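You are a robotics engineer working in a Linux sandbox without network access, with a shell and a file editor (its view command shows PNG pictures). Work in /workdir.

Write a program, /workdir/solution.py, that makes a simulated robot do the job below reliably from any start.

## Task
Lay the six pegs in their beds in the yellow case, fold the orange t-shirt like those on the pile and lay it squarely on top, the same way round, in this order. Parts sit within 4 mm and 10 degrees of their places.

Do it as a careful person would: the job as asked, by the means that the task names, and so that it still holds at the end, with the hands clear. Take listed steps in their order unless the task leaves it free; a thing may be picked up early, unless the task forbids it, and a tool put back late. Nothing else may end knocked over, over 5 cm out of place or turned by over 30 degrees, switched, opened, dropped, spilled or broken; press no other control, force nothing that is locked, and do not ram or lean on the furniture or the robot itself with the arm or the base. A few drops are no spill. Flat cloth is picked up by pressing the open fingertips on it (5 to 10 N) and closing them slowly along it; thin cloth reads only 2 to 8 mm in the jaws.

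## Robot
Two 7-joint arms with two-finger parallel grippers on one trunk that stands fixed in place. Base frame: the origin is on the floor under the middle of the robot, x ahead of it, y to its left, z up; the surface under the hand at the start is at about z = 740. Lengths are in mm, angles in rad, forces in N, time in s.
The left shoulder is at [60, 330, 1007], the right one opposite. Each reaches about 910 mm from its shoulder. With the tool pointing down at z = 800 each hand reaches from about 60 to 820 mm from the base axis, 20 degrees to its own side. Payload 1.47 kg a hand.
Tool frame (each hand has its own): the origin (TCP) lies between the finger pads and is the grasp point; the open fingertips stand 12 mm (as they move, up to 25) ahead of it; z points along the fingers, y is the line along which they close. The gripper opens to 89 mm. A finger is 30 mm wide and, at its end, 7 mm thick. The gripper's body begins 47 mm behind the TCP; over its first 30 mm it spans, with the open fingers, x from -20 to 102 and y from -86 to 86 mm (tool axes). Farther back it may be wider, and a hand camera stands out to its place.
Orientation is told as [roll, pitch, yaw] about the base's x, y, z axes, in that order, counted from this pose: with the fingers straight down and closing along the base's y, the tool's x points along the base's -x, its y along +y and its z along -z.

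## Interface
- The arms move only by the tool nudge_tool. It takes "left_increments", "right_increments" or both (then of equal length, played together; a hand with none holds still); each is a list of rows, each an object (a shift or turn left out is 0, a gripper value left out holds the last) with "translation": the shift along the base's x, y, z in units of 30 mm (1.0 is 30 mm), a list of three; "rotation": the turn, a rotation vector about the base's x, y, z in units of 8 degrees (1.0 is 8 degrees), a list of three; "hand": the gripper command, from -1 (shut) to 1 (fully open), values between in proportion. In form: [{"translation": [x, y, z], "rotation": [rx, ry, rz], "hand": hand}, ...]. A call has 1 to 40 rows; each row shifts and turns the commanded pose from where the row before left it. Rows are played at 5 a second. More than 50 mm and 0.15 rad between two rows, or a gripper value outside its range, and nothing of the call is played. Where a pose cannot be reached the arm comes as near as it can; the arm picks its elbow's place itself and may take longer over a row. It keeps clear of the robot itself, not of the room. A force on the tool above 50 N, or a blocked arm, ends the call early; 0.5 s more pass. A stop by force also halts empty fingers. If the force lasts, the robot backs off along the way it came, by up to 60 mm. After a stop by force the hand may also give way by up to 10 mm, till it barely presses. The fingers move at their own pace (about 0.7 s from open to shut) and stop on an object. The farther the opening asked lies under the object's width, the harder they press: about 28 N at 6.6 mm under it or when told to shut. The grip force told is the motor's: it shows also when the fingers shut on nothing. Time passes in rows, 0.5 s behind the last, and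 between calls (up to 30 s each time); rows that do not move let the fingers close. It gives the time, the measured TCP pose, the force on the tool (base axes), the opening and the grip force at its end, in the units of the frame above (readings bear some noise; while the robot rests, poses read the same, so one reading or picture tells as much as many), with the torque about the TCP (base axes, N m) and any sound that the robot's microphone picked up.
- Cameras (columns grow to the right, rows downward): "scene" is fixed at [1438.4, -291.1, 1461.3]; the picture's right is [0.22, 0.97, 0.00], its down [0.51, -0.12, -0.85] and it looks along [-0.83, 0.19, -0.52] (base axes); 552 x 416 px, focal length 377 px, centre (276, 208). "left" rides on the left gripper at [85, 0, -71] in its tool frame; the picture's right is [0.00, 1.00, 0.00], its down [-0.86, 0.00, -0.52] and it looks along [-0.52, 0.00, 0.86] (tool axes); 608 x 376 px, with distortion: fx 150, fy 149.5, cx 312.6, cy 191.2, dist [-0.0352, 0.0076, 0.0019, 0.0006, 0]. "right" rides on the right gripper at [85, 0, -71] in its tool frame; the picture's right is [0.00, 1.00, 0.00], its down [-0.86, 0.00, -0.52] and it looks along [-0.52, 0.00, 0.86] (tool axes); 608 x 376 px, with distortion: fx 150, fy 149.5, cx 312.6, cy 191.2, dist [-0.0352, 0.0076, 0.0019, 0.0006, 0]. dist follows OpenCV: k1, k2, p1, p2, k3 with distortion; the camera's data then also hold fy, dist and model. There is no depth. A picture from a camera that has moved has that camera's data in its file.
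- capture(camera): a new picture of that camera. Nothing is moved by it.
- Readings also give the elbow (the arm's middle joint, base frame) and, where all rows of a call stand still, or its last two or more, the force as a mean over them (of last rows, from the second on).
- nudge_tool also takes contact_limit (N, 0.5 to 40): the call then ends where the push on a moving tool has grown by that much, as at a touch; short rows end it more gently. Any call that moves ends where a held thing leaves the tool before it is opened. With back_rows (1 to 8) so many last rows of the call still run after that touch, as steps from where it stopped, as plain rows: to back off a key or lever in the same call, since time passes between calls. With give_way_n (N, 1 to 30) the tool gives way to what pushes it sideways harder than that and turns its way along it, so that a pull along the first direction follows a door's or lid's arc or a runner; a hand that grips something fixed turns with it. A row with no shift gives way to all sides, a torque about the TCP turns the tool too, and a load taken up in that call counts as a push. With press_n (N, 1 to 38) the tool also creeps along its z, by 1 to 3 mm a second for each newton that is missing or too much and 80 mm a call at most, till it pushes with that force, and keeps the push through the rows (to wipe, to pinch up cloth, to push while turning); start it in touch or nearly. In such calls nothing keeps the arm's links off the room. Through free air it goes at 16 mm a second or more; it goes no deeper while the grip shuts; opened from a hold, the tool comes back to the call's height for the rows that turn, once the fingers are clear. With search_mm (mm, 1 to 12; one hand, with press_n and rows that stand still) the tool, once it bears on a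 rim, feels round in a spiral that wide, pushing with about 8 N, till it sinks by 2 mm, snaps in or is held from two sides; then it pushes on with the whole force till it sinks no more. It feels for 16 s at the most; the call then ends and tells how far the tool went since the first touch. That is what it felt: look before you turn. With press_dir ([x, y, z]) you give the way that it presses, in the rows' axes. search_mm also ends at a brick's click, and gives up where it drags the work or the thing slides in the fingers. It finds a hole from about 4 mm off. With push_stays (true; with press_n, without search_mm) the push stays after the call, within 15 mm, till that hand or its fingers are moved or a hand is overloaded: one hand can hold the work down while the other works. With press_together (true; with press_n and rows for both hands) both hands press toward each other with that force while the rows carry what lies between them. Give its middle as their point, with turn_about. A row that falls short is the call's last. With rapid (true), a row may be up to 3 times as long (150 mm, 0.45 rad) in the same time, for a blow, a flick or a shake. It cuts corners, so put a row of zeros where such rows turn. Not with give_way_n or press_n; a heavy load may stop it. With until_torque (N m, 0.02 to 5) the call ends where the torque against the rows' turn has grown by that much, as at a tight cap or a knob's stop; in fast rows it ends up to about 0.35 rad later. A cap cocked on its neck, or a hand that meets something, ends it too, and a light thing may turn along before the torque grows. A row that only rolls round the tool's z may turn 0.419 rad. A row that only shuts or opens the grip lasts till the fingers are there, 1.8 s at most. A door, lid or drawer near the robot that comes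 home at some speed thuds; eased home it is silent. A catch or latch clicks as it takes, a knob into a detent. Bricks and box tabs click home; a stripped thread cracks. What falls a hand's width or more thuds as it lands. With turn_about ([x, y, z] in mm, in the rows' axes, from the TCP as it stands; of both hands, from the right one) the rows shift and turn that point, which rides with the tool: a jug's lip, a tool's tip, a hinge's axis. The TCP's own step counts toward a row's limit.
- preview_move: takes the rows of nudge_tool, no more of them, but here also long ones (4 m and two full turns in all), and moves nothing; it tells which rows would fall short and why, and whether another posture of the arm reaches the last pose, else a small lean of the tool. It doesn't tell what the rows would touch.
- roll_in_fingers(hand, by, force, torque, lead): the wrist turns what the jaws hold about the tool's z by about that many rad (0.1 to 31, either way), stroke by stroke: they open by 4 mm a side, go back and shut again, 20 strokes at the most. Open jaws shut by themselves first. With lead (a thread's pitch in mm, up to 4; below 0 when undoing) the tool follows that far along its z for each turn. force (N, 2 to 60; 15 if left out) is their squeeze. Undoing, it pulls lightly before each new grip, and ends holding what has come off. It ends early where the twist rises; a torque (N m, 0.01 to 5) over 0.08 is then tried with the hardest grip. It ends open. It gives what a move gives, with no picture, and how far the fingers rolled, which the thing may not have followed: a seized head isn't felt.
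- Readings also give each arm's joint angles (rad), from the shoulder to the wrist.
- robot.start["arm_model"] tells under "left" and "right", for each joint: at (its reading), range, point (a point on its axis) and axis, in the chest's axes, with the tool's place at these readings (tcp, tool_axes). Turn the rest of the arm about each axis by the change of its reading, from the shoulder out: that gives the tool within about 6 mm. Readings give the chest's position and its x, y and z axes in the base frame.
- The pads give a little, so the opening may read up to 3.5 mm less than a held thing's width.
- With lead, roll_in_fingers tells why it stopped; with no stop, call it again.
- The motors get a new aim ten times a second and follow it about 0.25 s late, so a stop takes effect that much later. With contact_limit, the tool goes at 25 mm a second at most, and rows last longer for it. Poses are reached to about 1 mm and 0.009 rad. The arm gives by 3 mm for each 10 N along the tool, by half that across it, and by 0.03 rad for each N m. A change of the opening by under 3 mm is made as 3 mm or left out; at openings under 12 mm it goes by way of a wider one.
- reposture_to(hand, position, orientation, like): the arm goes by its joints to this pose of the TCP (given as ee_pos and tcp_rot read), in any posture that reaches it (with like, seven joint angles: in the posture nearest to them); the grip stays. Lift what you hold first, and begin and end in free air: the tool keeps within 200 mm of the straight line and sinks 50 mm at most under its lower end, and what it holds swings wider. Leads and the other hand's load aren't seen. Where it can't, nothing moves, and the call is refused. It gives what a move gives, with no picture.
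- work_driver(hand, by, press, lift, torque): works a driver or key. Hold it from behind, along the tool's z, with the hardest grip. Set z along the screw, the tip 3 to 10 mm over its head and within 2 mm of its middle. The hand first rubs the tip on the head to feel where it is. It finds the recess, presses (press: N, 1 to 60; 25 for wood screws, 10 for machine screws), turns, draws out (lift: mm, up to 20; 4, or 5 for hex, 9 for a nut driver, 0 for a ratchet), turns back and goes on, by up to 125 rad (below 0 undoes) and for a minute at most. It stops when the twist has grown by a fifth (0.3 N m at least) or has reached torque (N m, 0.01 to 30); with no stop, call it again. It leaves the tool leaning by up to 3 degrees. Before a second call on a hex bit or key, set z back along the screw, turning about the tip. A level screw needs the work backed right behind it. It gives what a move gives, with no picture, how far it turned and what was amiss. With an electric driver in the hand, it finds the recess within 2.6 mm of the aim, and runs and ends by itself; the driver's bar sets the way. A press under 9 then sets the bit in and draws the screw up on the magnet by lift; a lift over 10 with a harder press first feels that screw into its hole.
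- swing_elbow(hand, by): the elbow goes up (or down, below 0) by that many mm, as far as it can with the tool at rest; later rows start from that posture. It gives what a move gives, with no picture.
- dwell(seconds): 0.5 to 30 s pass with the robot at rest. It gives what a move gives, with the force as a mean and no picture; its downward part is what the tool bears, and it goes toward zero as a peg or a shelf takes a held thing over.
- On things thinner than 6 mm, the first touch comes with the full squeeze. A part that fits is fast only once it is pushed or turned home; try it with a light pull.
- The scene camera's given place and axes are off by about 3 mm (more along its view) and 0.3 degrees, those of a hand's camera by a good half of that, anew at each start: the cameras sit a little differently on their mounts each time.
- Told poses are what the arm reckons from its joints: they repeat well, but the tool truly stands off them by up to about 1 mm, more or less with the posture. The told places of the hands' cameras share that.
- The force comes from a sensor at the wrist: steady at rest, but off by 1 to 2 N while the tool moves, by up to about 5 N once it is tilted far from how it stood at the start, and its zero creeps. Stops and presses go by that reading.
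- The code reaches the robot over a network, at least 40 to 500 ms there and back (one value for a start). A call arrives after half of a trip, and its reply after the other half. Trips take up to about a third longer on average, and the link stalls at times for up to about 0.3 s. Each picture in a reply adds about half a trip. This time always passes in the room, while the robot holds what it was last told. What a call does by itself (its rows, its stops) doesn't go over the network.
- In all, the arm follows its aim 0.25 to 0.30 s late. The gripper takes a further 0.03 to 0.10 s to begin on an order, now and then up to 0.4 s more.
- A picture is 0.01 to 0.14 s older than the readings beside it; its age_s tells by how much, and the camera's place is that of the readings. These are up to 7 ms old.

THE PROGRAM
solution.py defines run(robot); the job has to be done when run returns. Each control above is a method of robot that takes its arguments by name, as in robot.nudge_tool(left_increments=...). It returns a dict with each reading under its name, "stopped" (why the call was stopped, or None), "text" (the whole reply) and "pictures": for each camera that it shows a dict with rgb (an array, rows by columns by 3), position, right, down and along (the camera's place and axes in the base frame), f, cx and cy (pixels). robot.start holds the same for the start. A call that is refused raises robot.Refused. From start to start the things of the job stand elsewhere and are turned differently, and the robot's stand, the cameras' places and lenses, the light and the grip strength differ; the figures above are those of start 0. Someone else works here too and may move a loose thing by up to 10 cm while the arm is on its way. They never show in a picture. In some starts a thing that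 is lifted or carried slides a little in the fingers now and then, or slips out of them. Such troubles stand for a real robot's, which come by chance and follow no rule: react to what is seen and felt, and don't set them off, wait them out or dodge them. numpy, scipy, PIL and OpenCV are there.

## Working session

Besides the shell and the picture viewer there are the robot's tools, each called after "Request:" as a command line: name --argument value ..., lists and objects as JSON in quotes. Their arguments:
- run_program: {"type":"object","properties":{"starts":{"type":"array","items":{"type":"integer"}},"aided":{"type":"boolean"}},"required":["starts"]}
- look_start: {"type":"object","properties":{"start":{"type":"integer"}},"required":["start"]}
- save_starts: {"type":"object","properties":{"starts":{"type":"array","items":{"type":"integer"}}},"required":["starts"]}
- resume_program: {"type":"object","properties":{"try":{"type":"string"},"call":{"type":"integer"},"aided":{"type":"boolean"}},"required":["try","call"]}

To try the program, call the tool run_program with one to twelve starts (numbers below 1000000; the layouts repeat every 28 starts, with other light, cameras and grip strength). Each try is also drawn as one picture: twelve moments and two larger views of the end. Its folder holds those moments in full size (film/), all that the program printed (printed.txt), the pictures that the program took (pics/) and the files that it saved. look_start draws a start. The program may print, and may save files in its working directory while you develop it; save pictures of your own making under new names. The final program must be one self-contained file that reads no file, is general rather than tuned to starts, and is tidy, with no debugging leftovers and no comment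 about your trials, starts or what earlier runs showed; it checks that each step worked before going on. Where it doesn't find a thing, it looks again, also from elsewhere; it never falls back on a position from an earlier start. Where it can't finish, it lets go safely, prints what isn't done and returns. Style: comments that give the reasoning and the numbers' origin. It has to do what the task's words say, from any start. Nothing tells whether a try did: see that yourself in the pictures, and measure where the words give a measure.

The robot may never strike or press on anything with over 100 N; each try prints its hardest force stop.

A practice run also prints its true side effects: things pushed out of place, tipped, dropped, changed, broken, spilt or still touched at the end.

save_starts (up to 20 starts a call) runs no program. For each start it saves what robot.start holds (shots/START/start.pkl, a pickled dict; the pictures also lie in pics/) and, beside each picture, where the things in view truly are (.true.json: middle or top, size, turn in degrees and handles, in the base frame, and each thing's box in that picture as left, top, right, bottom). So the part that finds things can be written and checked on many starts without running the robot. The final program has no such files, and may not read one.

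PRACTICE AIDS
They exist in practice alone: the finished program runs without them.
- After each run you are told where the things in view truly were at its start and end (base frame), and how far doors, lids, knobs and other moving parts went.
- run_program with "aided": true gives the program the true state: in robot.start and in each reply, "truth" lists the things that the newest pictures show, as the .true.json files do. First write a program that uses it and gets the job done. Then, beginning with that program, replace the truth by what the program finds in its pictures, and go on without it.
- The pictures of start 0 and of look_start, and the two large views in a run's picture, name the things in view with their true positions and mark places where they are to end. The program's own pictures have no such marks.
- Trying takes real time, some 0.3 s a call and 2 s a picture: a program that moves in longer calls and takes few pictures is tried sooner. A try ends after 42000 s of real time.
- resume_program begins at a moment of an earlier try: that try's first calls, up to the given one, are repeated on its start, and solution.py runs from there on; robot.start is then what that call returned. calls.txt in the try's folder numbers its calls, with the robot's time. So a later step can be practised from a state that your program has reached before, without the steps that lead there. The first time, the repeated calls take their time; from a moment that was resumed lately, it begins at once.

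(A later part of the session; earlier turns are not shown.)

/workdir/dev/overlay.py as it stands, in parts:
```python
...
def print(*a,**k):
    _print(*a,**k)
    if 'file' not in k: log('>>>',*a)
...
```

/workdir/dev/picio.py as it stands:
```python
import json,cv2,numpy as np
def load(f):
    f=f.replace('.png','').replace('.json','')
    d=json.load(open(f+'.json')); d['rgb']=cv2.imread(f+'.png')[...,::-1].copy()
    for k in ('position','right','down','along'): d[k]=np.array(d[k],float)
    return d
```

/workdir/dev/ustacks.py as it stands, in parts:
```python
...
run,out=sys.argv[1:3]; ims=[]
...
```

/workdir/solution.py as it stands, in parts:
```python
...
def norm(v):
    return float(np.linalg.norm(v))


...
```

Request:
run_program --starts '[67,68,69,70,72,77,80,82,85,86,88,103]'

```text
start 67: the program ran to its end; ended at 606 s after 310 calls; force stops 0; side effects: none; picture: runs/042_start67/film.png
truly, at the start (base frame, mm): yellow peg case middle [482.0, 301.0, 747.0], turned -132.0 degrees; blue storm peg middle [672.0, 263.0, 752.0], turned 94.0 degrees; blue storm peg middle [675.0, 357.0, 752.0], turned 81.0 degrees; blue storm peg middle [716.0, 262.0, 752.0], turned -88.0 degrees; blue storm peg middle [719.0, 356.0, 752.0], turned -98.0 degrees; blue storm peg middle [760.0, 261.0, 752.0], turned 92.0 degrees; blue storm peg middle [763.0, 355.0, 752.0], turned 83.0 degrees; orange t-shirt middle [435.0, -404.0, 778.0], its own corners (two of the hem, then the upper outer ends) [[531.0, -371.0, 747.0], [439.0, -369.0, 745.0], [365.0, -333.0, 748.0], [470.0, -499.0, 745.0]], the middle of its top edge [341.0, -446.0, 755.0], 23% lying open; laundry soap bar middle [530.0, 790.0, 875.0], turned -160.0 degrees
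truly, at the end (base frame, mm): yellow peg case middle [482.0, 301.0, 747.0], turned -132.0 degrees; blue storm peg middle [479.0, 363.0, 759.0], turned 49.0 degrees; blue storm peg middle [512.0, 333.0, 759.0], turned 48.0 degrees; blue storm peg middle [544.0, 303.0, 759.0], turned -132.0 degrees; blue storm peg middle [421.0, 299.0, 761.0], turned -132.0 degrees; blue storm peg middle [453.0, 268.0, 759.0], turned 47.0 degrees; blue storm peg middle [486.0, 238.0, 759.0], turned 48.0 degrees; orange t-shirt middle [701.0, -431.0, 799.0], its own corners (two of the hem, then the upper outer ends) [[624.0, -480.0, 797.0], [626.0, -404.0, 797.0], [673.0, -398.0, 795.0], [662.0, -469.0, 796.0]], the middle of its top edge [604.0, -427.0, 788.0], 29% lying open; small white clothes basket middle [432.0, -413.0, 785.0], turned 90.0 degrees; folded blue t-shirt middle [704.0, -431.0, 776.0], turned 91.0 degrees; folded green t-shirt middle [699.0, -427.0, 756.0], turned 89.0 degrees; t-shirt pile board middle [699.0, -429.0, 743.0], turned 90.0 degrees; peg tray middle [718.0, 309.0, 746.0], turned 88.0 degrees
Done.

start 68: the program ran to its end; ended at 592 s after 310 calls; force stops 0; side effects: none; picture: runs/042_start68/film.png
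truly, at the start (base frame, mm): yellow peg case middle [489.0, 119.0, 747.0], turned 140.0 degrees; blue storm peg middle [695.0, 100.0, 752.0], turned 99.0 degrees; blue storm peg middle [691.0, 194.0, 752.0], turned 86.0 degrees; blue storm peg middle [739.0, 102.0, 752.0], turned -83.0 degrees; blue storm peg middle [735.0, 196.0, 752.0], turned -93.0 degrees; blue storm peg middle [783.0, 104.0, 752.0], turned 97.0 degrees; blue storm peg middle [779.0, 198.0, 752.0], turned 88.0 degrees; orange t-shirt middle [420.0, -550.0, 778.0], its own corners (two of the hem, then the upper outer ends) [[518.0, -523.0, 747.0], [426.0, -515.0, 745.0], [355.0, -475.0, 748.0], [449.0, -647.0, 745.0]], the middle of its top edge [324.0, -586.0, 755.0], 23% lying open
truly, at the end (base frame, mm): yellow peg case middle [489.0, 119.0, 747.0], turned 140.0 degrees; blue storm peg middle [455.0, 148.0, 759.0], turned 140.0 degrees; blue storm peg middle [483.0, 181.0, 759.0], turned 141.0 degrees; blue storm peg middle [427.0, 114.0, 759.0], turned -41.0 degrees; blue storm peg middle [551.0, 125.0, 759.0], turned -41.0 degrees; blue storm peg middle [496.0, 57.0, 759.0], turned 140.0 degrees; blue storm peg middle [521.0, 90.0, 759.0], turned 140.0 degrees; orange t-shirt middle [701.0, -569.0, 800.0], its own corners (two of the hem, then the upper outer ends) [[605.0, -626.0, 796.0], [636.0, -537.0, 798.0], [694.0, -524.0, 795.0], [696.0, -607.0, 799.0]], the middle of its top edge [604.0, -555.0, 789.0], 29% lying open; small white clothes basket middle [422.0, -555.0, 785.0], turned 90.0 degrees; folded blue t-shirt middle [695.0, -572.0, 776.0], turned 87.0 degrees; folded green t-shirt middle [692.0, -568.0, 756.0], turned 86.0 degrees; t-shirt pile board middle [691.0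, -569.0, 743.0], turned 87.0 degrees; peg tray middle [737.0, 149.0, 746.0], turned 93.0 degrees
truly, parts that move: blue mailer front wall turns from 90 (shut) to 0 (open) degrees: 0 at the start, 0 to 0 on the way, 0 at the end; blue mailer right front ear turns from 90 (shut) to 0 (open) degrees: -0 at the start, -0 to -0 on the way, -0 at the end
Done.

start 69: the program ran to its end; ended at 586 s after 304 calls; force stops 0; side effects: none; picture: runs/042_start69/film.png
truly, at the start (base frame, mm): yellow peg case middle [503.0, 307.0, 747.0], turned 81.0 degrees; blue storm peg middle [692.0, 268.0, 752.0], turned 94.0 degrees; blue storm peg middle [695.0, 362.0, 752.0], turned 81.0 degrees; blue storm peg middle [736.0, 267.0, 752.0], turned -88.0 degrees; blue storm peg middle [739.0, 361.0, 752.0], turned -98.0 degrees; blue storm peg middle [780.0, 265.0, 752.0], turned 92.0 degrees; blue storm peg middle [783.0, 359.0, 752.0], turned 83.0 degrees; orange t-shirt middle [419.0, -367.0, 778.0], its own corners (two of the hem, then the upper outer ends) [[519.0, -347.0, 747.0], [428.0, -333.0, 745.0], [360.0, -288.0, 748.0], [442.0, -466.0, 745.0]], the middle of its top edge [321.0, -397.0, 755.0], 23% lying open; peg tray middle [738.0, 314.0, 746.0], turned 88.0 degrees
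truly, at the end (base frame, mm): yellow peg case middle [503.0, 307.0, 747.0], turned 81.0 degrees; blue storm peg middle [466.0, 357.0, 759.0], turned 82.0 degrees; blue storm peg middle [510.0, 350.0, 759.0], turned 81.0 degrees; blue storm peg middle [553.0, 343.0, 759.0], turned -99.0 degrees; blue storm peg middle [452.0, 270.0, 759.0], turned -99.0 degrees; blue storm peg middle [496.0, 264.0, 759.0], turned 81.0 degrees; blue storm peg middle [539.0, 257.0, 759.0], turned 81.0 degrees; orange t-shirt middle [714.0, -416.0, 800.0], its own corners (two of the hem, then the upper outer ends) [[653.0, -449.0, 804.0], [655.0, -372.0, 796.0], [682.0, -379.0, 799.0], [674.0, -461.0, 805.0]], the middle of its top edge [613.0, -409.0, 786.0], 30% lying open; small white clothes basket middle [429.0, -373.0, 785.0], turned 90.0 degrees; folded blue t-shirt middle [714.0, -415.0, 776.0], turned 91.0 degrees; folded green t-shirt middle [710.0, -411.0, 756.0], turned 89.0 degrees; t-shirt pile board middle [709.0, -413.0, 743.0], turned 90.0 degrees; peg tray middle [738.0, 314.0, 746.0], turned 88.0 degrees
truly, parts that move: kitchen scale tare button slides from 0 (shut) to 2 (open) mm: -0 at the start, -0 to -0 on the way, -0 at the end; blue mailer right front ear turns from 90 (shut) to 0 (open) degrees: -0 at the start, -0 to -0 on the way, -0 at the end; blue mailer front wall turns from 90 (shut) to 0 (open) degrees: 0 at the start, 0 to 0 on the way, 0 at the end; blue mailer left front ear turns from 90 (shut) to 0 (open) degrees: -0 at the start, -0 to -0 on the way, -0 at the end
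Done.

start 70: the program ran to its end; ended at 629 s after 304 calls; force stops 0; side effects: none; picture: runs/042_start70/film.png
truly, at the start (base frame, mm): yellow peg case middle [488.0, 273.0, 747.0], turned -40.0 degrees; blue storm peg middle [676.0, 255.0, 752.0], turned 102.0 degrees; blue storm peg middle [667.0, 348.0, 752.0], turned 89.0 degrees; blue storm peg middle [720.0, 259.0, 752.0], turned -80.0 degrees; blue storm peg middle [710.0, 353.0, 752.0], turned -90.0 degrees; blue storm peg middle [764.0, 263.0, 752.0], turned 100.0 degrees; blue storm peg middle [754.0, 357.0, 752.0], turned 91.0 degrees; orange t-shirt middle [424.0, -399.0, 778.0], its own corners (two of the hem, then the upper outer ends) [[521.0, -367.0, 747.0], [429.0, -364.0, 745.0], [356.0, -327.0, 748.0], [458.0, -494.0, 745.0]], the middle of its top edge [330.0, -439.0, 755.0], 23% lying open; laundry soap bar middle [530.0, 790.0, 875.0], turned -160.0 degrees; small white clothes basket middle [423.0, -410.0, 785.0], turned 90.0 degrees
truly, at the end (base frame, mm): yellow peg case middle [488.0, 273.0, 747.0], turned -40.0 degrees; blue storm peg middle [455.0, 302.0, 759.0], turned 141.0 degrees; blue storm peg middle [483.0, 334.0, 759.0], turned 141.0 degrees; blue storm peg middle [426.0, 268.0, 759.0], turned -41.0 degrees; blue storm peg middle [549.0, 278.0, 759.0], turned -41.0 degrees; blue storm peg middle [493.0, 211.0, 759.0], turned 140.0 degrees; blue storm peg middle [521.0, 245.0, 759.0], turned 141.0 degrees; orange t-shirt middle [701.0, -431.0, 799.0], its own corners (two of the hem, then the upper outer ends) [[635.0, -452.0, 796.0], [626.0, -405.0, 799.0], [657.0, -415.0, 792.0], [695.0, -474.0, 802.0]], the middle of its top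 edge [605.0, -444.0, 787.0], 29% lying open; small white clothes basket middle [422.0, -402.0, 785.0], turned 90.0 degrees; folded blue t-shirt middle [702.0, -430.0, 776.0], turned 94.0 degrees; folded green t-shirt middle [697.0, -427.0, 756.0], turned 93.0 degrees; t-shirt pile board middle [697.0, -427.0, 743.0], turned 94.0 degrees; peg tray middle [716.0, 306.0, 746.0], turned 96.0 degrees
Done.

start 72: the program ran to its end; ended at 670 s after 322 calls; force stops 0; side effects: none; picture: runs/042_start72/film.png
truly, at the start (base frame, mm): yellow peg case middle [492.0, 243.0, 747.0], turned 170.0 degrees; blue storm peg middle [678.0, 274.0, 752.0], turned 93.0 degrees; blue storm peg middle [683.0, 368.0, 752.0], turned 80.0 degrees; blue storm peg middle [722.0, 272.0, 752.0], turned -89.0 degrees; blue storm peg middle [727.0, 366.0, 752.0], turned -99.0 degrees; blue storm peg middle [766.0, 270.0, 752.0], turned 91.0 degrees; blue storm peg middle [771.0, 364.0, 752.0], turned 82.0 degrees; orange t-shirt middle [431.0, -400.0, 778.0], its own corners (two of the hem, then the upper outer ends) [[528.0, -368.0, 747.0], [436.0, -364.0, 745.0], [363.0, -327.0, 748.0], [466.0, -495.0, 745.0]], the middle of its top edge [337.0, -440.0, 755.0], 23% lying open; small white clothes basket middle [430.0, -410.0, 785.0], turned 90.0 degrees
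truly, at the end (base frame, mm): yellow peg case middle [492.0, 243.0, 747.0], turned 170.0 degrees; blue storm peg middle [457.0, 294.0, 759.0], turned 169.0 degrees; blue storm peg middle [543.0, 279.0, 759.0], turned 170.0 degrees; blue storm peg middle [448.0, 252.0, 759.0], turned -10.0 degrees; blue storm peg middle [535.0, 235.0, 759.0], turned -10.0 degrees; blue storm peg middle [441.0, 208.0, 759.0], turned 170.0 degrees; blue storm peg middle [528.0, 192.0, 759.0], turned 168.0 degrees; orange t-shirt middle [695.0, -432.0, 799.0], its own corners (two of the hem, then the upper outer ends) [[625.0, -463.0, 796.0], [621.0, -388.0, 796.0], [655.0, -417.0, 791.0], [687.0, -494.0, 798.0]], the middle of its top edge [595.0, -417.0, 786.0], 31% lying open; small white clothes basket middle [429.0, -404.0, 785.0], turned 90.0 degrees; folded blue t-shirt middle [695.0, -435.0, 776.0], turned 87.0 degrees; folded green t-shirt middle [692.0, -430.0, 756.0], turned 85.0 degrees; t-shirt pile board middle [691.0, -431.0, 743.0], turned 86.0 degrees; peg tray middle [725.0, 319.0, 746.0], turned 87.0 degrees
truly, parts that move: blue mailer front wall turns from 90 (shut) to 0 (open) degrees: 0 at the start, 0 to 0 on the way, 0 at the end; blue mailer right front ear turns from 90 (shut) to 0 (open) degrees: -0 at the start, -0 to -0 on the way, -0 at the end; blue mailer left front ear turns from 90 (shut) to 0 (open) degrees: -0 at the start, -0 to -0 on the way, -0 at the end
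Done.

start 77: the program ran to its end; ended at 677 s after 298 calls; force stops 0; side effects: none; picture: runs/042_start77/film.png
truly, at the start (base frame, mm): yellow peg case middle [521.0, 130.0, 747.0], turned 44.0 degrees; blue storm peg middle [691.0, 128.0, 752.0], turned 96.0 degrees; blue storm peg middle [691.0, 222.0, 752.0], turned 83.0 degrees; blue storm peg middle [735.0, 128.0, 752.0], turned -86.0 degrees; blue storm peg middle [735.0, 222.0, 752.0], turned -96.0 degrees; blue storm peg middle [779.0, 128.0, 752.0], turned 94.0 degrees; blue storm peg middle [779.0, 222.0, 752.0], turned 85.0 degrees; orange t-shirt middle [422.0, -544.0, 778.0], its own corners (two of the hem, then the upper outer ends) [[521.0, -518.0, 747.0], [429.0, -509.0, 745.0], [358.0, -468.0, 748.0], [451.0, -641.0, 745.0]], the middle of its top edge [326.0, -579.0, 755.0], 23% lying open; laundry soap bar middle [530.0, 640.0, 875.0], turned -160.0 degrees; kitchen scale middle [760.0, 720.0, 869.0], turned 0.0 degrees; kitchen scale tare button middle [815.0, 634.0, 879.0], slid to -0.0 (shut 0.0, open 2.0); small white clothes basket middle [420.0, -555.0, 785.0], turned 87.0 degrees
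truly, at the end (base frame, mm): yellow peg case middle [521.0, 130.0, 747.0], turned 44.0 degrees; blue storm peg middle [523.0, 193.0, 759.0], turned 44.0 degrees; blue storm peg middle [553.0, 161.0, 759.0], turned 44.0 degrees; blue storm peg middle [459.0, 132.0, 759.0], turned -136.0 degrees; blue storm peg middle [583.0, 129.0, 759.0], turned -135.0 degrees; blue storm peg middle [489.0, 100.0, 759.0], turned 44.0 degrees; blue storm peg middle [520.0, 69.0, 759.0], turned 44.0 degrees; orange t-shirt middle [708.0, -605.0, 800.0], its own corners (two of the hem, then the upper outer ends) [[651.0, -667.0, 791.0], [644.0, -577.0, 797.0], [676.0, -584.0, 792.0], [681.0, -639.0, 803.0]], the middle of its top edge [605.0, -610.0, 788.0], 31% lying open; small white clothes basket middle [425.0, -552.0, 785.0], turned 90.0 degrees; folded blue t-shirt middle [693.0, -606.0, 776.0], turned 93.0 degrees; folded green t-shirt middle [689.0, -603.0, 756.0], turned 92.0 degrees; t-shirt pile board middle [689.0, -603.0, 743.0], turned 93.0 degrees; peg tray middle [736.0, 175.0, 746.0], turned 90.0 degrees
truly, parts that move: kitchen scale tare button slides from 0 (shut) to 2 (open) mm: -0 at the start, -0 to -0 on the way, -0 at the end; blue mailer right front ear turns from 90 (shut) to 0 (open) degrees: -0 at the start, -0 to -0 on the way, -0 at the end; blue mailer front wall turns from 90 (shut) to 0 (open) degrees: 0 at the start, 0 to 0 on the way, 0 at the end; blue mailer left front ear turns from 90 (shut) to 0 (open) degrees: -0 at the start, -0 to -0 on the way, -0 at the end
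Done.

start 80: the program ran to its end; ended at 651 s after 313 calls; force stops 0; side effects: none; picture: runs/042_start80/film.png
truly, at the start (base frame, mm): yellow peg case middle [509.0, 131.0, 747.0], turned 78.0 degrees; blue storm peg middle [675.0, 119.0, 752.0], turned 98.0 degrees; blue storm peg middle [672.0, 213.0, 752.0], turned 85.0 degrees; blue storm peg middle [719.0, 121.0, 752.0], turned -84.0 degrees; blue storm peg middle [716.0, 215.0, 752.0], turned -94.0 degrees; blue storm peg middle [763.0, 123.0, 752.0], turned 96.0 degrees; blue storm peg middle [760.0, 217.0, 752.0], turned 87.0 degrees; orange t-shirt middle [431.0, -550.0, 778.0], its own corners (two of the hem, then the upper outer ends) [[528.0, -518.0, 747.0], [436.0, -514.0, 745.0], [363.0, -477.0, 748.0], [466.0, -645.0, 745.0]], the middle of its top edge [337.0, -590.0, 755.0], 23% lying open; laundry soap bar middle [530.0, 640.0, 875.0], turned -160.0 degrees; kitchen scale middle [760.0, 720.0, 869.0], turned 0.0 degrees; kitchen scale tare button middle [815.0, 634.0, 879.0], slid to -0.0 (shut 0.0, open 2.0)
truly, at the end (base frame, mm): yellow peg case middle [509.0, 131.0, 747.0], turned 78.0 degrees; blue storm peg middle [562.0, 164.0, 759.0], turned 78.0 degrees; blue storm peg middle [476.0, 183.0, 759.0], turned 79.0 degrees; blue storm peg middle [457.0, 97.0, 759.0], turned -101.0 degrees; blue storm peg middle [519.0, 174.0, 759.0], turned -102.0 degrees; blue storm peg middle [544.0, 79.0, 759.0], turned 78.0 degrees; blue storm peg middle [500.0, 88.0, 759.0], turned 79.0 degrees; orange t-shirt middle [696.0, -592.0, 800.0], its own corners (two of the hem, then the upper outer ends) [[653.0, -596.0, 801.0], [641.0, -569.0, 792.0], [664.0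, -548.0, 796.0], [661.0, -615.0, 801.0]], the middle of its top edge [586.0, -586.0, 787.0], 30% lying open; small white clothes basket middle [431.0, -556.0, 785.0], turned 90.0 degrees; folded blue t-shirt middle [688.0, -596.0, 776.0], turned 91.0 degrees; folded green t-shirt middle [684.0, -592.0, 756.0], turned 90.0 degrees; t-shirt pile board middle [684.0, -593.0, 743.0], turned 91.0 degrees; peg tray middle [719.0, 168.0, 746.0], turned 92.0 degrees
truly, parts that move: kitchen scale tare button slides from 0 (shut) to 2 (open) mm: -0 at the start, -0 to -0 on the way, -0 at the end; blue mailer front wall turns from 90 (shut) to 0 (open) degrees: 0 at the start, 0 to 0 on the way, 0 at the end; blue mailer right front ear turns from 90 (shut) to 0 (open) degrees: -0 at the start, -0 to -0 on the way, -0 at the end; blue mailer left front ear turns from 90 (shut) to 0 (open) degrees: -0 at the start, -0 to -0 on the way, -0 at the end
Trying again: the peg is not in the fingers
Done.

start 82: the program ran to its end; ended at 586 s after 301 calls; force stops 0; side effects: none; picture: runs/042_start82/film.png
truly, at the start (base frame, mm): yellow peg case middle [473.0, 308.0, 747.0], turned -122.0 degrees; blue storm peg middle [641.0, 328.0, 752.0], turned 96.0 degrees; blue storm peg middle [641.0, 422.0, 752.0], turned 83.0 degrees; blue storm peg middle [685.0, 328.0, 752.0], turned -86.0 degrees; blue storm peg middle [685.0, 422.0, 752.0], turned -96.0 degrees; blue storm peg middle [729.0, 328.0, 752.0], turned 94.0 degrees; blue storm peg middle [729.0, 422.0, 752.0], turned 85.0 degrees; orange t-shirt middle [382.0, -354.0, 778.0], its own corners (two of the hem, then the upper outer ends) [[479.0, -322.0, 747.0], [387.0, -318.0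, 745.0], [314.0, -281.0, 748.0], [417.0, -449.0, 745.0]], the middle of its top edge [288.0, -394.0, 755.0], 23% lying open; small white clothes basket middle [381.0, -364.0, 785.0], turned 90.0 degrees
truly, at the end (base frame, mm): yellow peg case middle [473.0, 308.0, 747.0], turned -122.0 degrees; blue storm peg middle [460.0, 368.0, 759.0], turned 59.0 degrees; blue storm peg middle [497.0, 345.0, 759.0], turned 58.0 degrees; blue storm peg middle [534.0, 322.0, 759.0], turned -123.0 degrees; blue storm peg middle [413.0, 294.0, 759.0], turned -123.0 degrees; blue storm peg middle [450.0, 270.0, 759.0], turned 59.0 degrees; blue storm peg middle [487.0, 246.0, 759.0], turned 59.0 degrees; orange t-shirt middle [649.0, -402.0, 801.0], its own corners (two of the hem, then the upper outer ends) [[597.0, -425.0, 797.0], [597.0, -374.0, 795.0], [608.0, -390.0, 797.0], [628.0, -432.0, 805.0]], the middle of its top edge [547.0, -397.0, 779.0], 30% lying open; small white clothes basket middle [382.0, -356.0, 785.0], turned 90.0 degrees; folded blue t-shirt middle [653.0, -402.0, 776.0], turned 88.0 degrees; folded green t-shirt middle [649.0, -398.0, 756.0], turned 86.0 degrees; t-shirt pile board middle [648.0, -399.0, 743.0], turned 87.0 degrees; peg tray middle [686.0, 375.0, 746.0], turned 90.0 degrees
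truly, parts that move: kitchen scale tare button slides from 0 (shut) to 2 (open) mm: -0 at the start, -0 to -0 on the way, -0 at the end; blue mailer front wall turns from 90 (shut) to 0 (open) degrees: 0 at the start, 0 to 0 on the way, 0 at the end; blue mailer right front ear turns from 90 (shut) to 0 (open) degrees: -0 at the start, -0 to -0 on the way, -0 at the end; blue mailer left front ear turns from 90 (shut) to 0 (open) degrees: -0 at the start, -0 to -0 on the way, -0 at the end
Done.

start 85: the program ran to its end; ended at 717 s after 308 calls; force stops 0; side effects: none; picture: runs/042_start85/film.png
truly, at the start (base frame, mm): yellow peg case middle [515.0, 281.0, 747.0], turned -174.0 degrees; blue storm peg middle [682.0, 315.0, 752.0], turned 86.0 degrees; blue storm peg middle [699.0, 408.0, 752.0], turned 73.0 degrees; blue storm peg middle [725.0, 307.0, 752.0], turned -96.0 degrees; blue storm peg middle [742.0, 400.0, 752.0], turned -106.0 degrees; blue storm peg middle [768.0, 299.0, 752.0], turned 84.0 degrees; blue storm peg middle [785.0, 392.0, 752.0], turned 75.0 degrees; orange t-shirt middle [431.0, -350.0, 778.0], its own corners (two of the hem, then the upper outer ends) [[528.0, -318.0, 747.0], [436.0, -314.0, 745.0], [363.0, -277.0, 748.0], [466.0, -445.0, 745.0]], the middle of its top edge [337.0, -390.0, 755.0], 23% lying open; small white clothes basket middle [430.0, -360.0, 785.0], turned 90.0 degrees; peg tray middle [733.0, 354.0, 746.0], turned 80.0 degrees; folded blue t-shirt middle [702.0, -378.0, 776.0], turned 94.0 degrees
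truly, at the end (base frame, mm): yellow peg case middle [515.0, 280.0, 747.0], turned -174.0 degrees; blue storm peg middle [553.0, 328.0, 759.0], turned -175.0 degrees; blue storm peg middle [466.0, 318.0, 759.0], turned -174.0 degrees; blue storm peg middle [558.0, 285.0, 759.0], turned 6.0 degrees; blue storm peg middle [470.0, 275.0, 759.0], turned 5.0 degrees; blue storm peg middle [562.0, 240.0, 759.0], turned -174.0 degrees; blue storm peg middle [474.0, 232.0, 759.0], turned -174.0 degrees; orange t-shirt middle [704.0, -376.0, 800.0], its own corners (two of the hem, then the upper outer ends) [[640.0, -410.0, 795.0], [630.0, -353.0, 799.0], [668.0, -366.0, 791.0], [686.0, -417.0, 803.0]], the middle of its top edge [600.0, -379.0, 786.0], 29% lying open; small white clothes basket middle [430.0, -356.0, 785.0], turned 90.0 degrees; folded blue t-shirt middle [702.0, -380.0, 776.0], turned 94.0 degrees; t-shirt pile board middle [697.0, -377.0, 743.0], turned 94.0 degrees; peg tray middle [734.0, 354.0, 746.0], turned 80.0 degrees
Done.

start 86: the program ran to its end; ended at 727 s after 304 calls; force stops 0; side effects: none; picture: runs/042_start86/film.png
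truly, at the start (base frame, mm): yellow peg case middle [512.0, 258.0, 747.0], turned -103.0 degrees; blue storm peg middle [692.0, 268.0, 752.0], turned 92.0 degrees; blue storm peg middle [699.0, 362.0, 752.0], turned 79.0 degrees; blue storm peg middle [735.0, 265.0, 752.0], turned -90.0 degrees; blue storm peg middle [742.0, 359.0, 752.0], turned -100.0 degrees; blue storm peg middle [779.0, 262.0, 752.0], turned 90.0 degrees; blue storm peg middle [786.0, 356.0, 752.0], turned 81.0 degrees; orange t-shirt middle [430.0, -408.0, 778.0], its own corners (two of the hem, then the upper outer ends) [[527.0, -378.0, 747.0], [435.0, -373.0, 745.0], [363.0, -334.0, 748.0], [462.0, -504.0, 745.0]], the middle of its top edge [334.0, -446.0, 755.0], 23% lying open; laundry soap bar middle [530.0, 790.0, 875.0], turned -160.0 degrees; small white clothes basket middle [428.0, -419.0, 785.0], turned 89.0 degrees
truly, at the end (base frame, mm): yellow peg case middle [512.0, 258.0, 747.0], turned -103.0 degrees; blue storm peg middle [479.0, 311.0, 759.0], turned 78.0 degrees; blue storm peg middle [522.0, 301.0, 759.0], turned 78.0 degrees; blue storm peg middle [564.0, 291.0, 759.0], turned -103.0 degrees; blue storm peg middle [460.0, 225.0, 759.0], turned -103.0 degrees; blue storm peg middle [503.0, 216.0, 759.0], turned 77.0 degrees; blue storm peg middle [545.0, 205.0, 759.0], turned 78.0 degrees; orange t-shirt middle [713.0, -409.0, 800.0], its own corners (two of the hem, then the upper outer ends) [[645.0, -456.0, 799.0], [640.0, -392.0, 796.0], [675.0, -381.0, 796.0], [698.0, -456.0, 803.0]], the middle of its top edge [616.0, -411.0, 786.0], 29% lying open; small white clothes basket middle [429.0, -414.0, 785.0], turned 90.0 degrees; folded blue t-shirt middle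 [716.0, -409.0, 776.0], turned 96.0 degrees; folded green t-shirt middle [712.0, -408.0, 756.0], turned 95.0 degrees; t-shirt pile board middle [711.0, -406.0, 743.0], turned 96.0 degrees; peg tray middle [740.0, 312.0, 746.0], turned 86.0 degrees
truly, parts that move: kitchen scale tare button slides from 0 (shut) to 2 (open) mm: -0 at the start, -0 to -0 on the way, -0 at the end; blue mailer right front ear turns from 90 (shut) to 0 (open) degrees: -0 at the start, -0 to -0 on the way, -0 at the end; blue mailer front wall turns from 90 (shut) to 0 (open) degrees: 0 at the start, 0 to 0 on the way, 0 at the end; blue mailer left front ear turns from 90 (shut) to 0 (open) degrees: -0 at the start, -0 to -0 on the way, -0 at the end
Done.

start 88: the program ran to its end; ended at 642 s after 298 calls; force stops 0; side effects: none; picture: runs/042_start88/film.png
truly, at the start (base frame, mm): yellow peg case middle [468.0, 247.0, 747.0], turned -112.0 degrees; blue storm peg middle [631.0, 228.0, 752.0], turned 96.0 degrees; blue storm peg middle [630.0, 322.0, 752.0], turned 83.0 degrees; blue storm peg middle [675.0, 228.0, 752.0], turned -86.0 degrees; blue storm peg middle [674.0, 322.0, 752.0], turned -96.0 degrees; blue storm peg middle [719.0, 228.0, 752.0], turned 94.0 degrees; blue storm peg middle [718.0, 322.0, 752.0], turned 85.0 degrees; orange t-shirt middle [373.0, -443.0, 778.0], its own corners (two of the hem, then the upper outer ends) [[472.0, -418.0, 747.0], [380.0, -408.0, 745.0], [310.0, -366.0, 748.0], [400.0, -540.0, 745.0]], the middle of its top edge [276.0, -476.0, 755.0], 23% lying open; peg tray middle [675.0, 275.0, 746.0], turned 90.0 degrees; laundry soap bar middle [480.0, 740.0, 875.0], turned -160.0 degrees
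truly, at the end (base frame, mm): yellow peg case middle [468.0, 247.0, 747.0], turned -112.0 degrees; blue storm peg middle [485.0, 287.0, 759.0], turned 68.0 degrees; blue storm peg middle [444.0, 304.0, 759.0], turned 68.0 degrees; blue storm peg middle [411.0, 223.0, 759.0], turned -112.0 degrees; blue storm peg middle [525.0, 271.0, 759.0], turned -112.0 degrees; blue storm peg middle [492.0, 188.0, 759.0], turned 68.0 degrees; blue storm peg middle [452.0, 206.0, 759.0], turned 68.0 degrees; orange t-shirt middle [652.0, -488.0, 800.0], its own corners (two of the hem, then the upper outer ends) [[587.0, -521.0, 796.0], [568.0, -455.0, 799.0], [622.0, -444.0, 797.0], [622.0, -529.0, 799.0]], the middle of its top edge [557.0, -482.0, 790.0], 28% lying open; small white clothes basket middle [377.0, -451.0, 785.0], turned 90.0 degrees; folded blue t-shirt middle [656.0, -488.0, 776.0], turned 88.0 degrees; folded green t-shirt middle [652.0, -484.0, 756.0], turned 87.0 degrees; t-shirt pile board middle [651.0, -485.0, 743.0], turned 87.0 degrees; peg tray middle [675.0, 275.0, 746.0], turned 90.0 degrees
truly, parts that move: blue mailer front wall turns from 90 (shut) to 0 (open) degrees: 0 at the start, 0 to 0 on the way, 0 at the end
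Done.

start 103: the program ran to its end; ended at 648 s after 317 calls; force stops 0; side effects: none; picture: runs/042_start103/film.png
truly, at the start (base frame, mm): yellow peg case middle [521.0, 264.0, 747.0], turned -79.0 degrees; blue storm peg middle [684.0, 248.0, 752.0], turned 86.0 degrees; blue storm peg middle [699.0, 341.0, 752.0], turned 73.0 degrees; blue storm peg middle [727.0, 241.0, 752.0], turned -96.0 degrees; blue storm peg middle [743.0, 334.0, 752.0], turned -106.0 degrees; blue storm peg middle [771.0, 233.0, 752.0], turned 84.0 degrees; blue storm peg middle [786.0, 326.0, 752.0], turned 75.0 degrees; orange t-shirt middle [421.0, -386.0, 778.0], its own corners (two of the hem, then the upper outer ends) [[519.0, -361.0, 747.0], [428.0, -351.0, 745.0], [358.0, -309.0, 748.0], [448.0, -483.0, 745.0]], the middle of its top edge [324.0, -419.0, 755.0], 23% lying open; laundry soap bar middle [530.0, 790.0, 875.0], turned -160.0 degrees; small white clothes basket middle [418.0, -396.0, 785.0], turned 86.0 degrees
truly, at the end (base frame, mm): yellow peg case middle [521.0, 264.0, 747.0], turned -79.0 degrees; blue storm peg middle [556.0, 317.0, 759.0], turned 102.0 degrees; blue storm peg middle [513.0, 307.0, 759.0], turned 101.0 degrees; blue storm peg middle [574.0, 229.0, 759.0], turned -79.0 degrees; blue storm peg middle [470.0, 299.0, 759.0], turned -79.0 degrees; blue storm peg middle [530.0, 220.0, 759.0], turned 101.0 degrees; blue storm peg middle [487.0, 211.0, 759.0], turned 101.0 degrees; orange t-shirt middle [702.0, -423.0, 800.0], its own corners (two of the hem, then the upper outer ends) [[630.0, -471.0, 799.0], [647.0, -403.0, 803.0], [661.0, -406.0, 794.0], [678.0, -443.0, 801.0]], the middle of its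 top edge [601.0, -428.0, 782.0], 29% lying open; small white clothes basket middle [424.0, -392.0, 785.0], turned 90.0 degrees; folded blue t-shirt middle [705.0, -424.0, 776.0], turned 94.0 degrees; folded green t-shirt middle [700.0, -422.0, 756.0], turned 93.0 degrees; t-shirt pile board middle [700.0, -421.0, 743.0], turned 94.0 degrees; peg tray middle [735.0, 287.0, 746.0], turned 80.0 degrees
truly, parts that move: kitchen scale tare button slides from 0 (shut) to 2 (open) mm: -0 at the start, -0 to -0 on the way, -0 at the end; blue mailer front wall turns from 90 (shut) to 0 (open) degrees: 0 at the start, 0 to 0 on the way, 0 at the end; blue mailer right front ear turns from 90 (shut) to 0 (open) degrees: -0 at the start, -0 to -0 on the way, -0 at the end; blue mailer left front ear turns from 90 (shut) to 0 (open) degrees: -0 at the start, -0 to -0 on the way, -0 at the end
Trying again: the fingers came down on something beside the peg
Done.
```

```bash
cd /workdir; cmp solution.py dev/final_v3.py && echo same; S="67 68 69 70 72 77 80 82 85 86 88 103"; python3 dev/ustacks.py 042 tmp/a.png $S; python3 dev/upegs.py tmp/b.png $(for s in $S; do echo 042:$s; done) | cut -c1-230; python3 - <<'PY'
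import numpy as np
T={67:((482,301,-132),[(479,363,759,49),(512,333,759,48),(544,303,759,-132),(421,299,761,-132),(453,268,759,47),(486,238,759,48)]),
68:((489,119,140),[(455,148,759,140),(483,181,759,141),(427,114,759,-41),(551,125,759,-41),(496,57,759,140),(521,90,759,140)]),
69:((503,307,81),[(466,357,759,82),(510,350,759,81),(553,343,759,-99),(452,270,759,-99),(496,264,759,81),(539,257,759,81)]),
70:((488,273,-40),[(455,302,759,141),(483,334,759,141),(426,268,759,-41),(549,278,759,-41),(493,211,759,140),(521,245,759,141)]),
72:((492,243,170),[(457,294,759,169),(543,279,759,170),(448,252,759,-10),(535,235,759,-10),(441,208,759,170),(528,192,759,168)]),
77:((521,130,44),[(523,193,759,44),(553,161,759,44),(459,132,759,-136),(583,129,759,-135),(489,100,759,44),(520,69,759,44)]),
80:((509,131,78),[(562,164,759,78),(476,183,759,79),(457,97,759,-101),(519,174,759,-102),(544,79,759,78),(500,88,759,79)]),
82:((473,308,-122),[(460,368,759,59),(497,345,759,58),(534,322,759,-123),(413,294,759,-123),(450,270,759,59),(487,246,759,59)]),
85:((515,280,-174),[(553,328,759,-175),(466,318,759,-174),(558,285,759,6),(470,275,759,5),(562,240,759,-174),(474,232,759,-174)]),
86:((512,258,-103),[(479,311,759,78),(522,301,759,78),(564,291,759,-103),(460,225,759,-103),(503,216,759,77),(545,205,759,78)]),
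88:((468,247,-112),[(485,287,759,68),(444,304,759,68),(411,223,759,-112),(525,271,759,-112),(492,188,759,68),(452,206,759,68)]),
103:((521,264,-79),[(556,317,759,102),(513,307,759,101),(574,229,759,-79),(470,299,759,-79),(530,220,759,101),(487,211,759,101)])}
B=np.array([(u,v) for u in(-44,44) for v in(-44,0,44)])
for s,((x,y,a),P) in T.items():
    c,n=np.cos(np.radians(a)),np.sin(np.radians(a)); out=[]; used=set()
    for px,py,pz,pa in P:
        l=np.array([(px-x)*c+(py-y)*n,-(px-x)*n+(py-y)*c]); d=np.linalg.norm(B-l,axis=1); k=d.argmin(); used.add(k)
        out.append((float(np.hypot(d[k],pz-759)),abs((pa-a+90)%180-90)))
    print(s,'beds',len(used),'worst mm/deg',np.max(out,0).round(1))
PY
```

```text
same
67 0 305 packet [191, 171] stack [189, 174] off [-9, -2] 2 edges [-104, 85] [-92, 85] motif 2 104
68 0 312 packet [192, 174] stack [190, 178] off [-2, 1] 0 edges [-97, 93] [-88, 91] motif 2 110
69 0 299 packet [193, 174] stack [191, 190] off [-8, -2] 0 edges [-103, 88] [-97, 93] motif 4 97
70 0 298 packet [190, 178] stack [186, 180] off [-7, -4] 0 edges [-100, 86] [-94, 87] motif 3 100
72 0 318 packet [188, 182] stack [188, 188] off [-8, 2] -1 edges [-101, 86] [-92, 97] motif 1 102
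77 0 300 packet [194, 173] stack [200, 185] off [3, -3] 3 edges [-99, 104] [-98, 88] motif 3 109
80 0 316 packet [197, 170] stack [202, 174] off [-3, -1] -1 edges [-105, 99] [-87, 88] motif -1 104
82 0 301 packet [194, 172] stack [191, 176] off [-9, 0] -1 edges [-104, 86] [-88, 88] motif -3 91
85 0 305 packet [199, 170] stack [196, 175] off [-8, 1] 0 edges [-105, 90] [-87, 89] motif 3 108
86 0 301 packet [186, 169] stack [186, 184] off [-9, -2] 2 edges [-103, 84] [-95, 88] motif 3 100
88 0 300 packet [185, 170] stack [187, 179] off [-10, -3] 4 edges [-107, 85] [-95, 84] motif 5 107
103 0 312 packet [189, 169] stack [190, 172] off [-9, -1] -1 edges [-103, 87] [-87, 86] motif 3 100
042:67 [-2.4, -1.6, -0.9] [482.6, 300.8, 47.9] 420,300:(-1.2,-1.8,+1.1) 478,364:(-0.3,+1.3,-0.5) 512,333:(-0.7,-0.4,+0.8) 487,238:(+0.1,-1.7,-0.5) 454,268:(+0.3,-0.6,+0.1) 544,302:(+1.6,+0.4,-1.3)
042:68 [-2.0, 1.9, -1.6] [488.8, 119.2, -40.2] 550,125:(-0.6,+0.1,-1.3) 494,57:(-0.2,+0.1,-1.3) 521,91:(+1.1,+1.1,-1.0) 483,181:(+0.2,+0.4,+1.5) 454,148:(+1.3,-0.1,+0.9) 427,113:(+0.3,-0.6,+0.7)
042:69 [-2.8, 1.1, -1.5] [502.4, 307.7, 81.1] 464,357:(-0.7,+1.3,-0.2) 539,258:(+0.4,-0.0,+0.4) 553,344:(+0.6,+0.3,-1.1) 510,351:(-0.2,-0.4,+0.4) 450,272:(-0.3,-1.8,-0.5) 495,265:(+0.8,+0.7,-0.6)
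042:70 [0.3, 2.0, 1.4] [487.5, 273.4, -40.2] 549,278:(-0.6,-0.8,-1.6) 454,302:(+0.1,-0.5,+2.0) 483,334:(-1.6,+0.5,+1.8) 492,212:(-0.3,-0.1,+4.9) 520,245:(+0.6,+0.5,+0.6) 426,269:(-0.2,+0.7,+0.4)
042:72 [0.3, -0.2, -3.0] [492.9, 242.4, -10.4] 458,294:(-0.6,-0.6,+1.0) 536,235:(-0.2,+0.3,-0.4) 528,191:(+0.1,+0.6,-2.4) 543,279:(+0.9,-1.4,+1.2) 442,207:(+0.1,+0.1,-0.6) 450,252:(-0.3,+1.2,-1.1)
042:77 [0.0, 1.6, -0.1] [521.7, 131.2, 44.2] 522,194:(-0.3,+0.9,-0.9) 520,70:(+0.3,+1.0,-0.6) 459,134:(-0.8,-1.5,+0.1) 583,130:(+0.7,-0.1,-0.3) 553,162:(-0.5,+0.1,+0.1) 490,101:(+0.1,+1.0,+0.1)
042:80 [0.2, 0.9, -1.2] [509.5, 131.4, 78.1] 562,164:(-1.4,-1.1,-0.0) 545,80:(+0.6,-1.6,-0.1) 457,98:(-0.1,-0.2,+1.3) 519,174:(+0.8,+0.6,+0.2) 475,183:(-0.7,-0.0,-0.2) 501,88:(+0.2,-0.6,+1.1)
042:82 [0.4, 2.0, -1.5] [472.9, 307.5, 58.1] 458,368:(-0.3,+0.5,-0.3) 488,246:(-0.4,-0.9,+0.8) 496,345:(-0.2,+0.1,+0.5) 533,321:(+0.8,+0.4,-1.2) 411,294:(-0.3,-1.3,-0.9) 450,270:(+0.1,+0.1,+0.4)
042:85 [-1.2, 2.2, 0.7] [515.1, 279.7, 5.6] 466,319:(+0.7,-0.0,+1.5) 553,328:(+1.5,-0.3,+0.7) 558,284:(-0.8,+0.4,-0.2) 472,275:(+0.3,-0.6,-0.2) 562,239:(+1.0,+1.5,-0.2) 475,232:(+0.3,-0.1,+0.3)
042:86 [0.7, 0.8, 0.6] [512.0, 258.1, 77.5] 459,226:(-0.8,-1.1,+0.1) 545,206:(+0.2,+0.0,+0.7) 478,311:(+0.3,+0.6,-0.4) 564,290:(+1.3,-0.3,-1.1) 522,301:(+0.2,-0.2,+1.0) 503,216:(+1.0,-0.1,+0.0)
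042:88 [1.1, 0.8, -3.4] [468.1, 246.9, 67.7] 493,189:(-0.3,-1.2,+0.2) 444,304:(-0.4,+0.2,-0.3) 525,270:(+0.4,+0.2,-1.2) 410,224:(-0.5,-1.2,+1.0) 486,287:(-0.1,-1.0,+0.6) 452,207:(+0.7,-0.7,-0.0)
042:103 [-2.0, -0.5, -1.2] [520.8, 262.3, -79.1] 513,306:(+0.3,-0.1,+0.4) 556,315:(+1.4,-0.6,+1.3) 573,228:(-0.2,+0.9,-0.4) 529,219:(-0.1,-0.3,+0.7) 469,297:(-0.0,-0.5,+0.9) 485,211:(-0.2,+0.6,-0.9)
67 beds 6 worst mm/deg [2.6 1. ]
68 beds 6 worst mm/deg [1.9 1. ]
69 beds 6 worst mm/deg [0.8 1. ]
70 beds 6 worst mm/deg [1.1 1. ]
72 beds 6 worst mm/deg [1.5 2. ]
77 beds 6 worst mm/deg [1.2 1. ]
80 beds 6 worst mm/deg [1.2 1. ]
82 beds 6 worst mm/deg [1.4 1. ]
85 beds 6 worst mm/deg [1.9 1. ]
86 beds 6 worst mm/deg [1.3 1. ]
88 beds 6 worst mm/deg [1.7 0. ]
103 beds 6 worst mm/deg [1.6 1. ]
```

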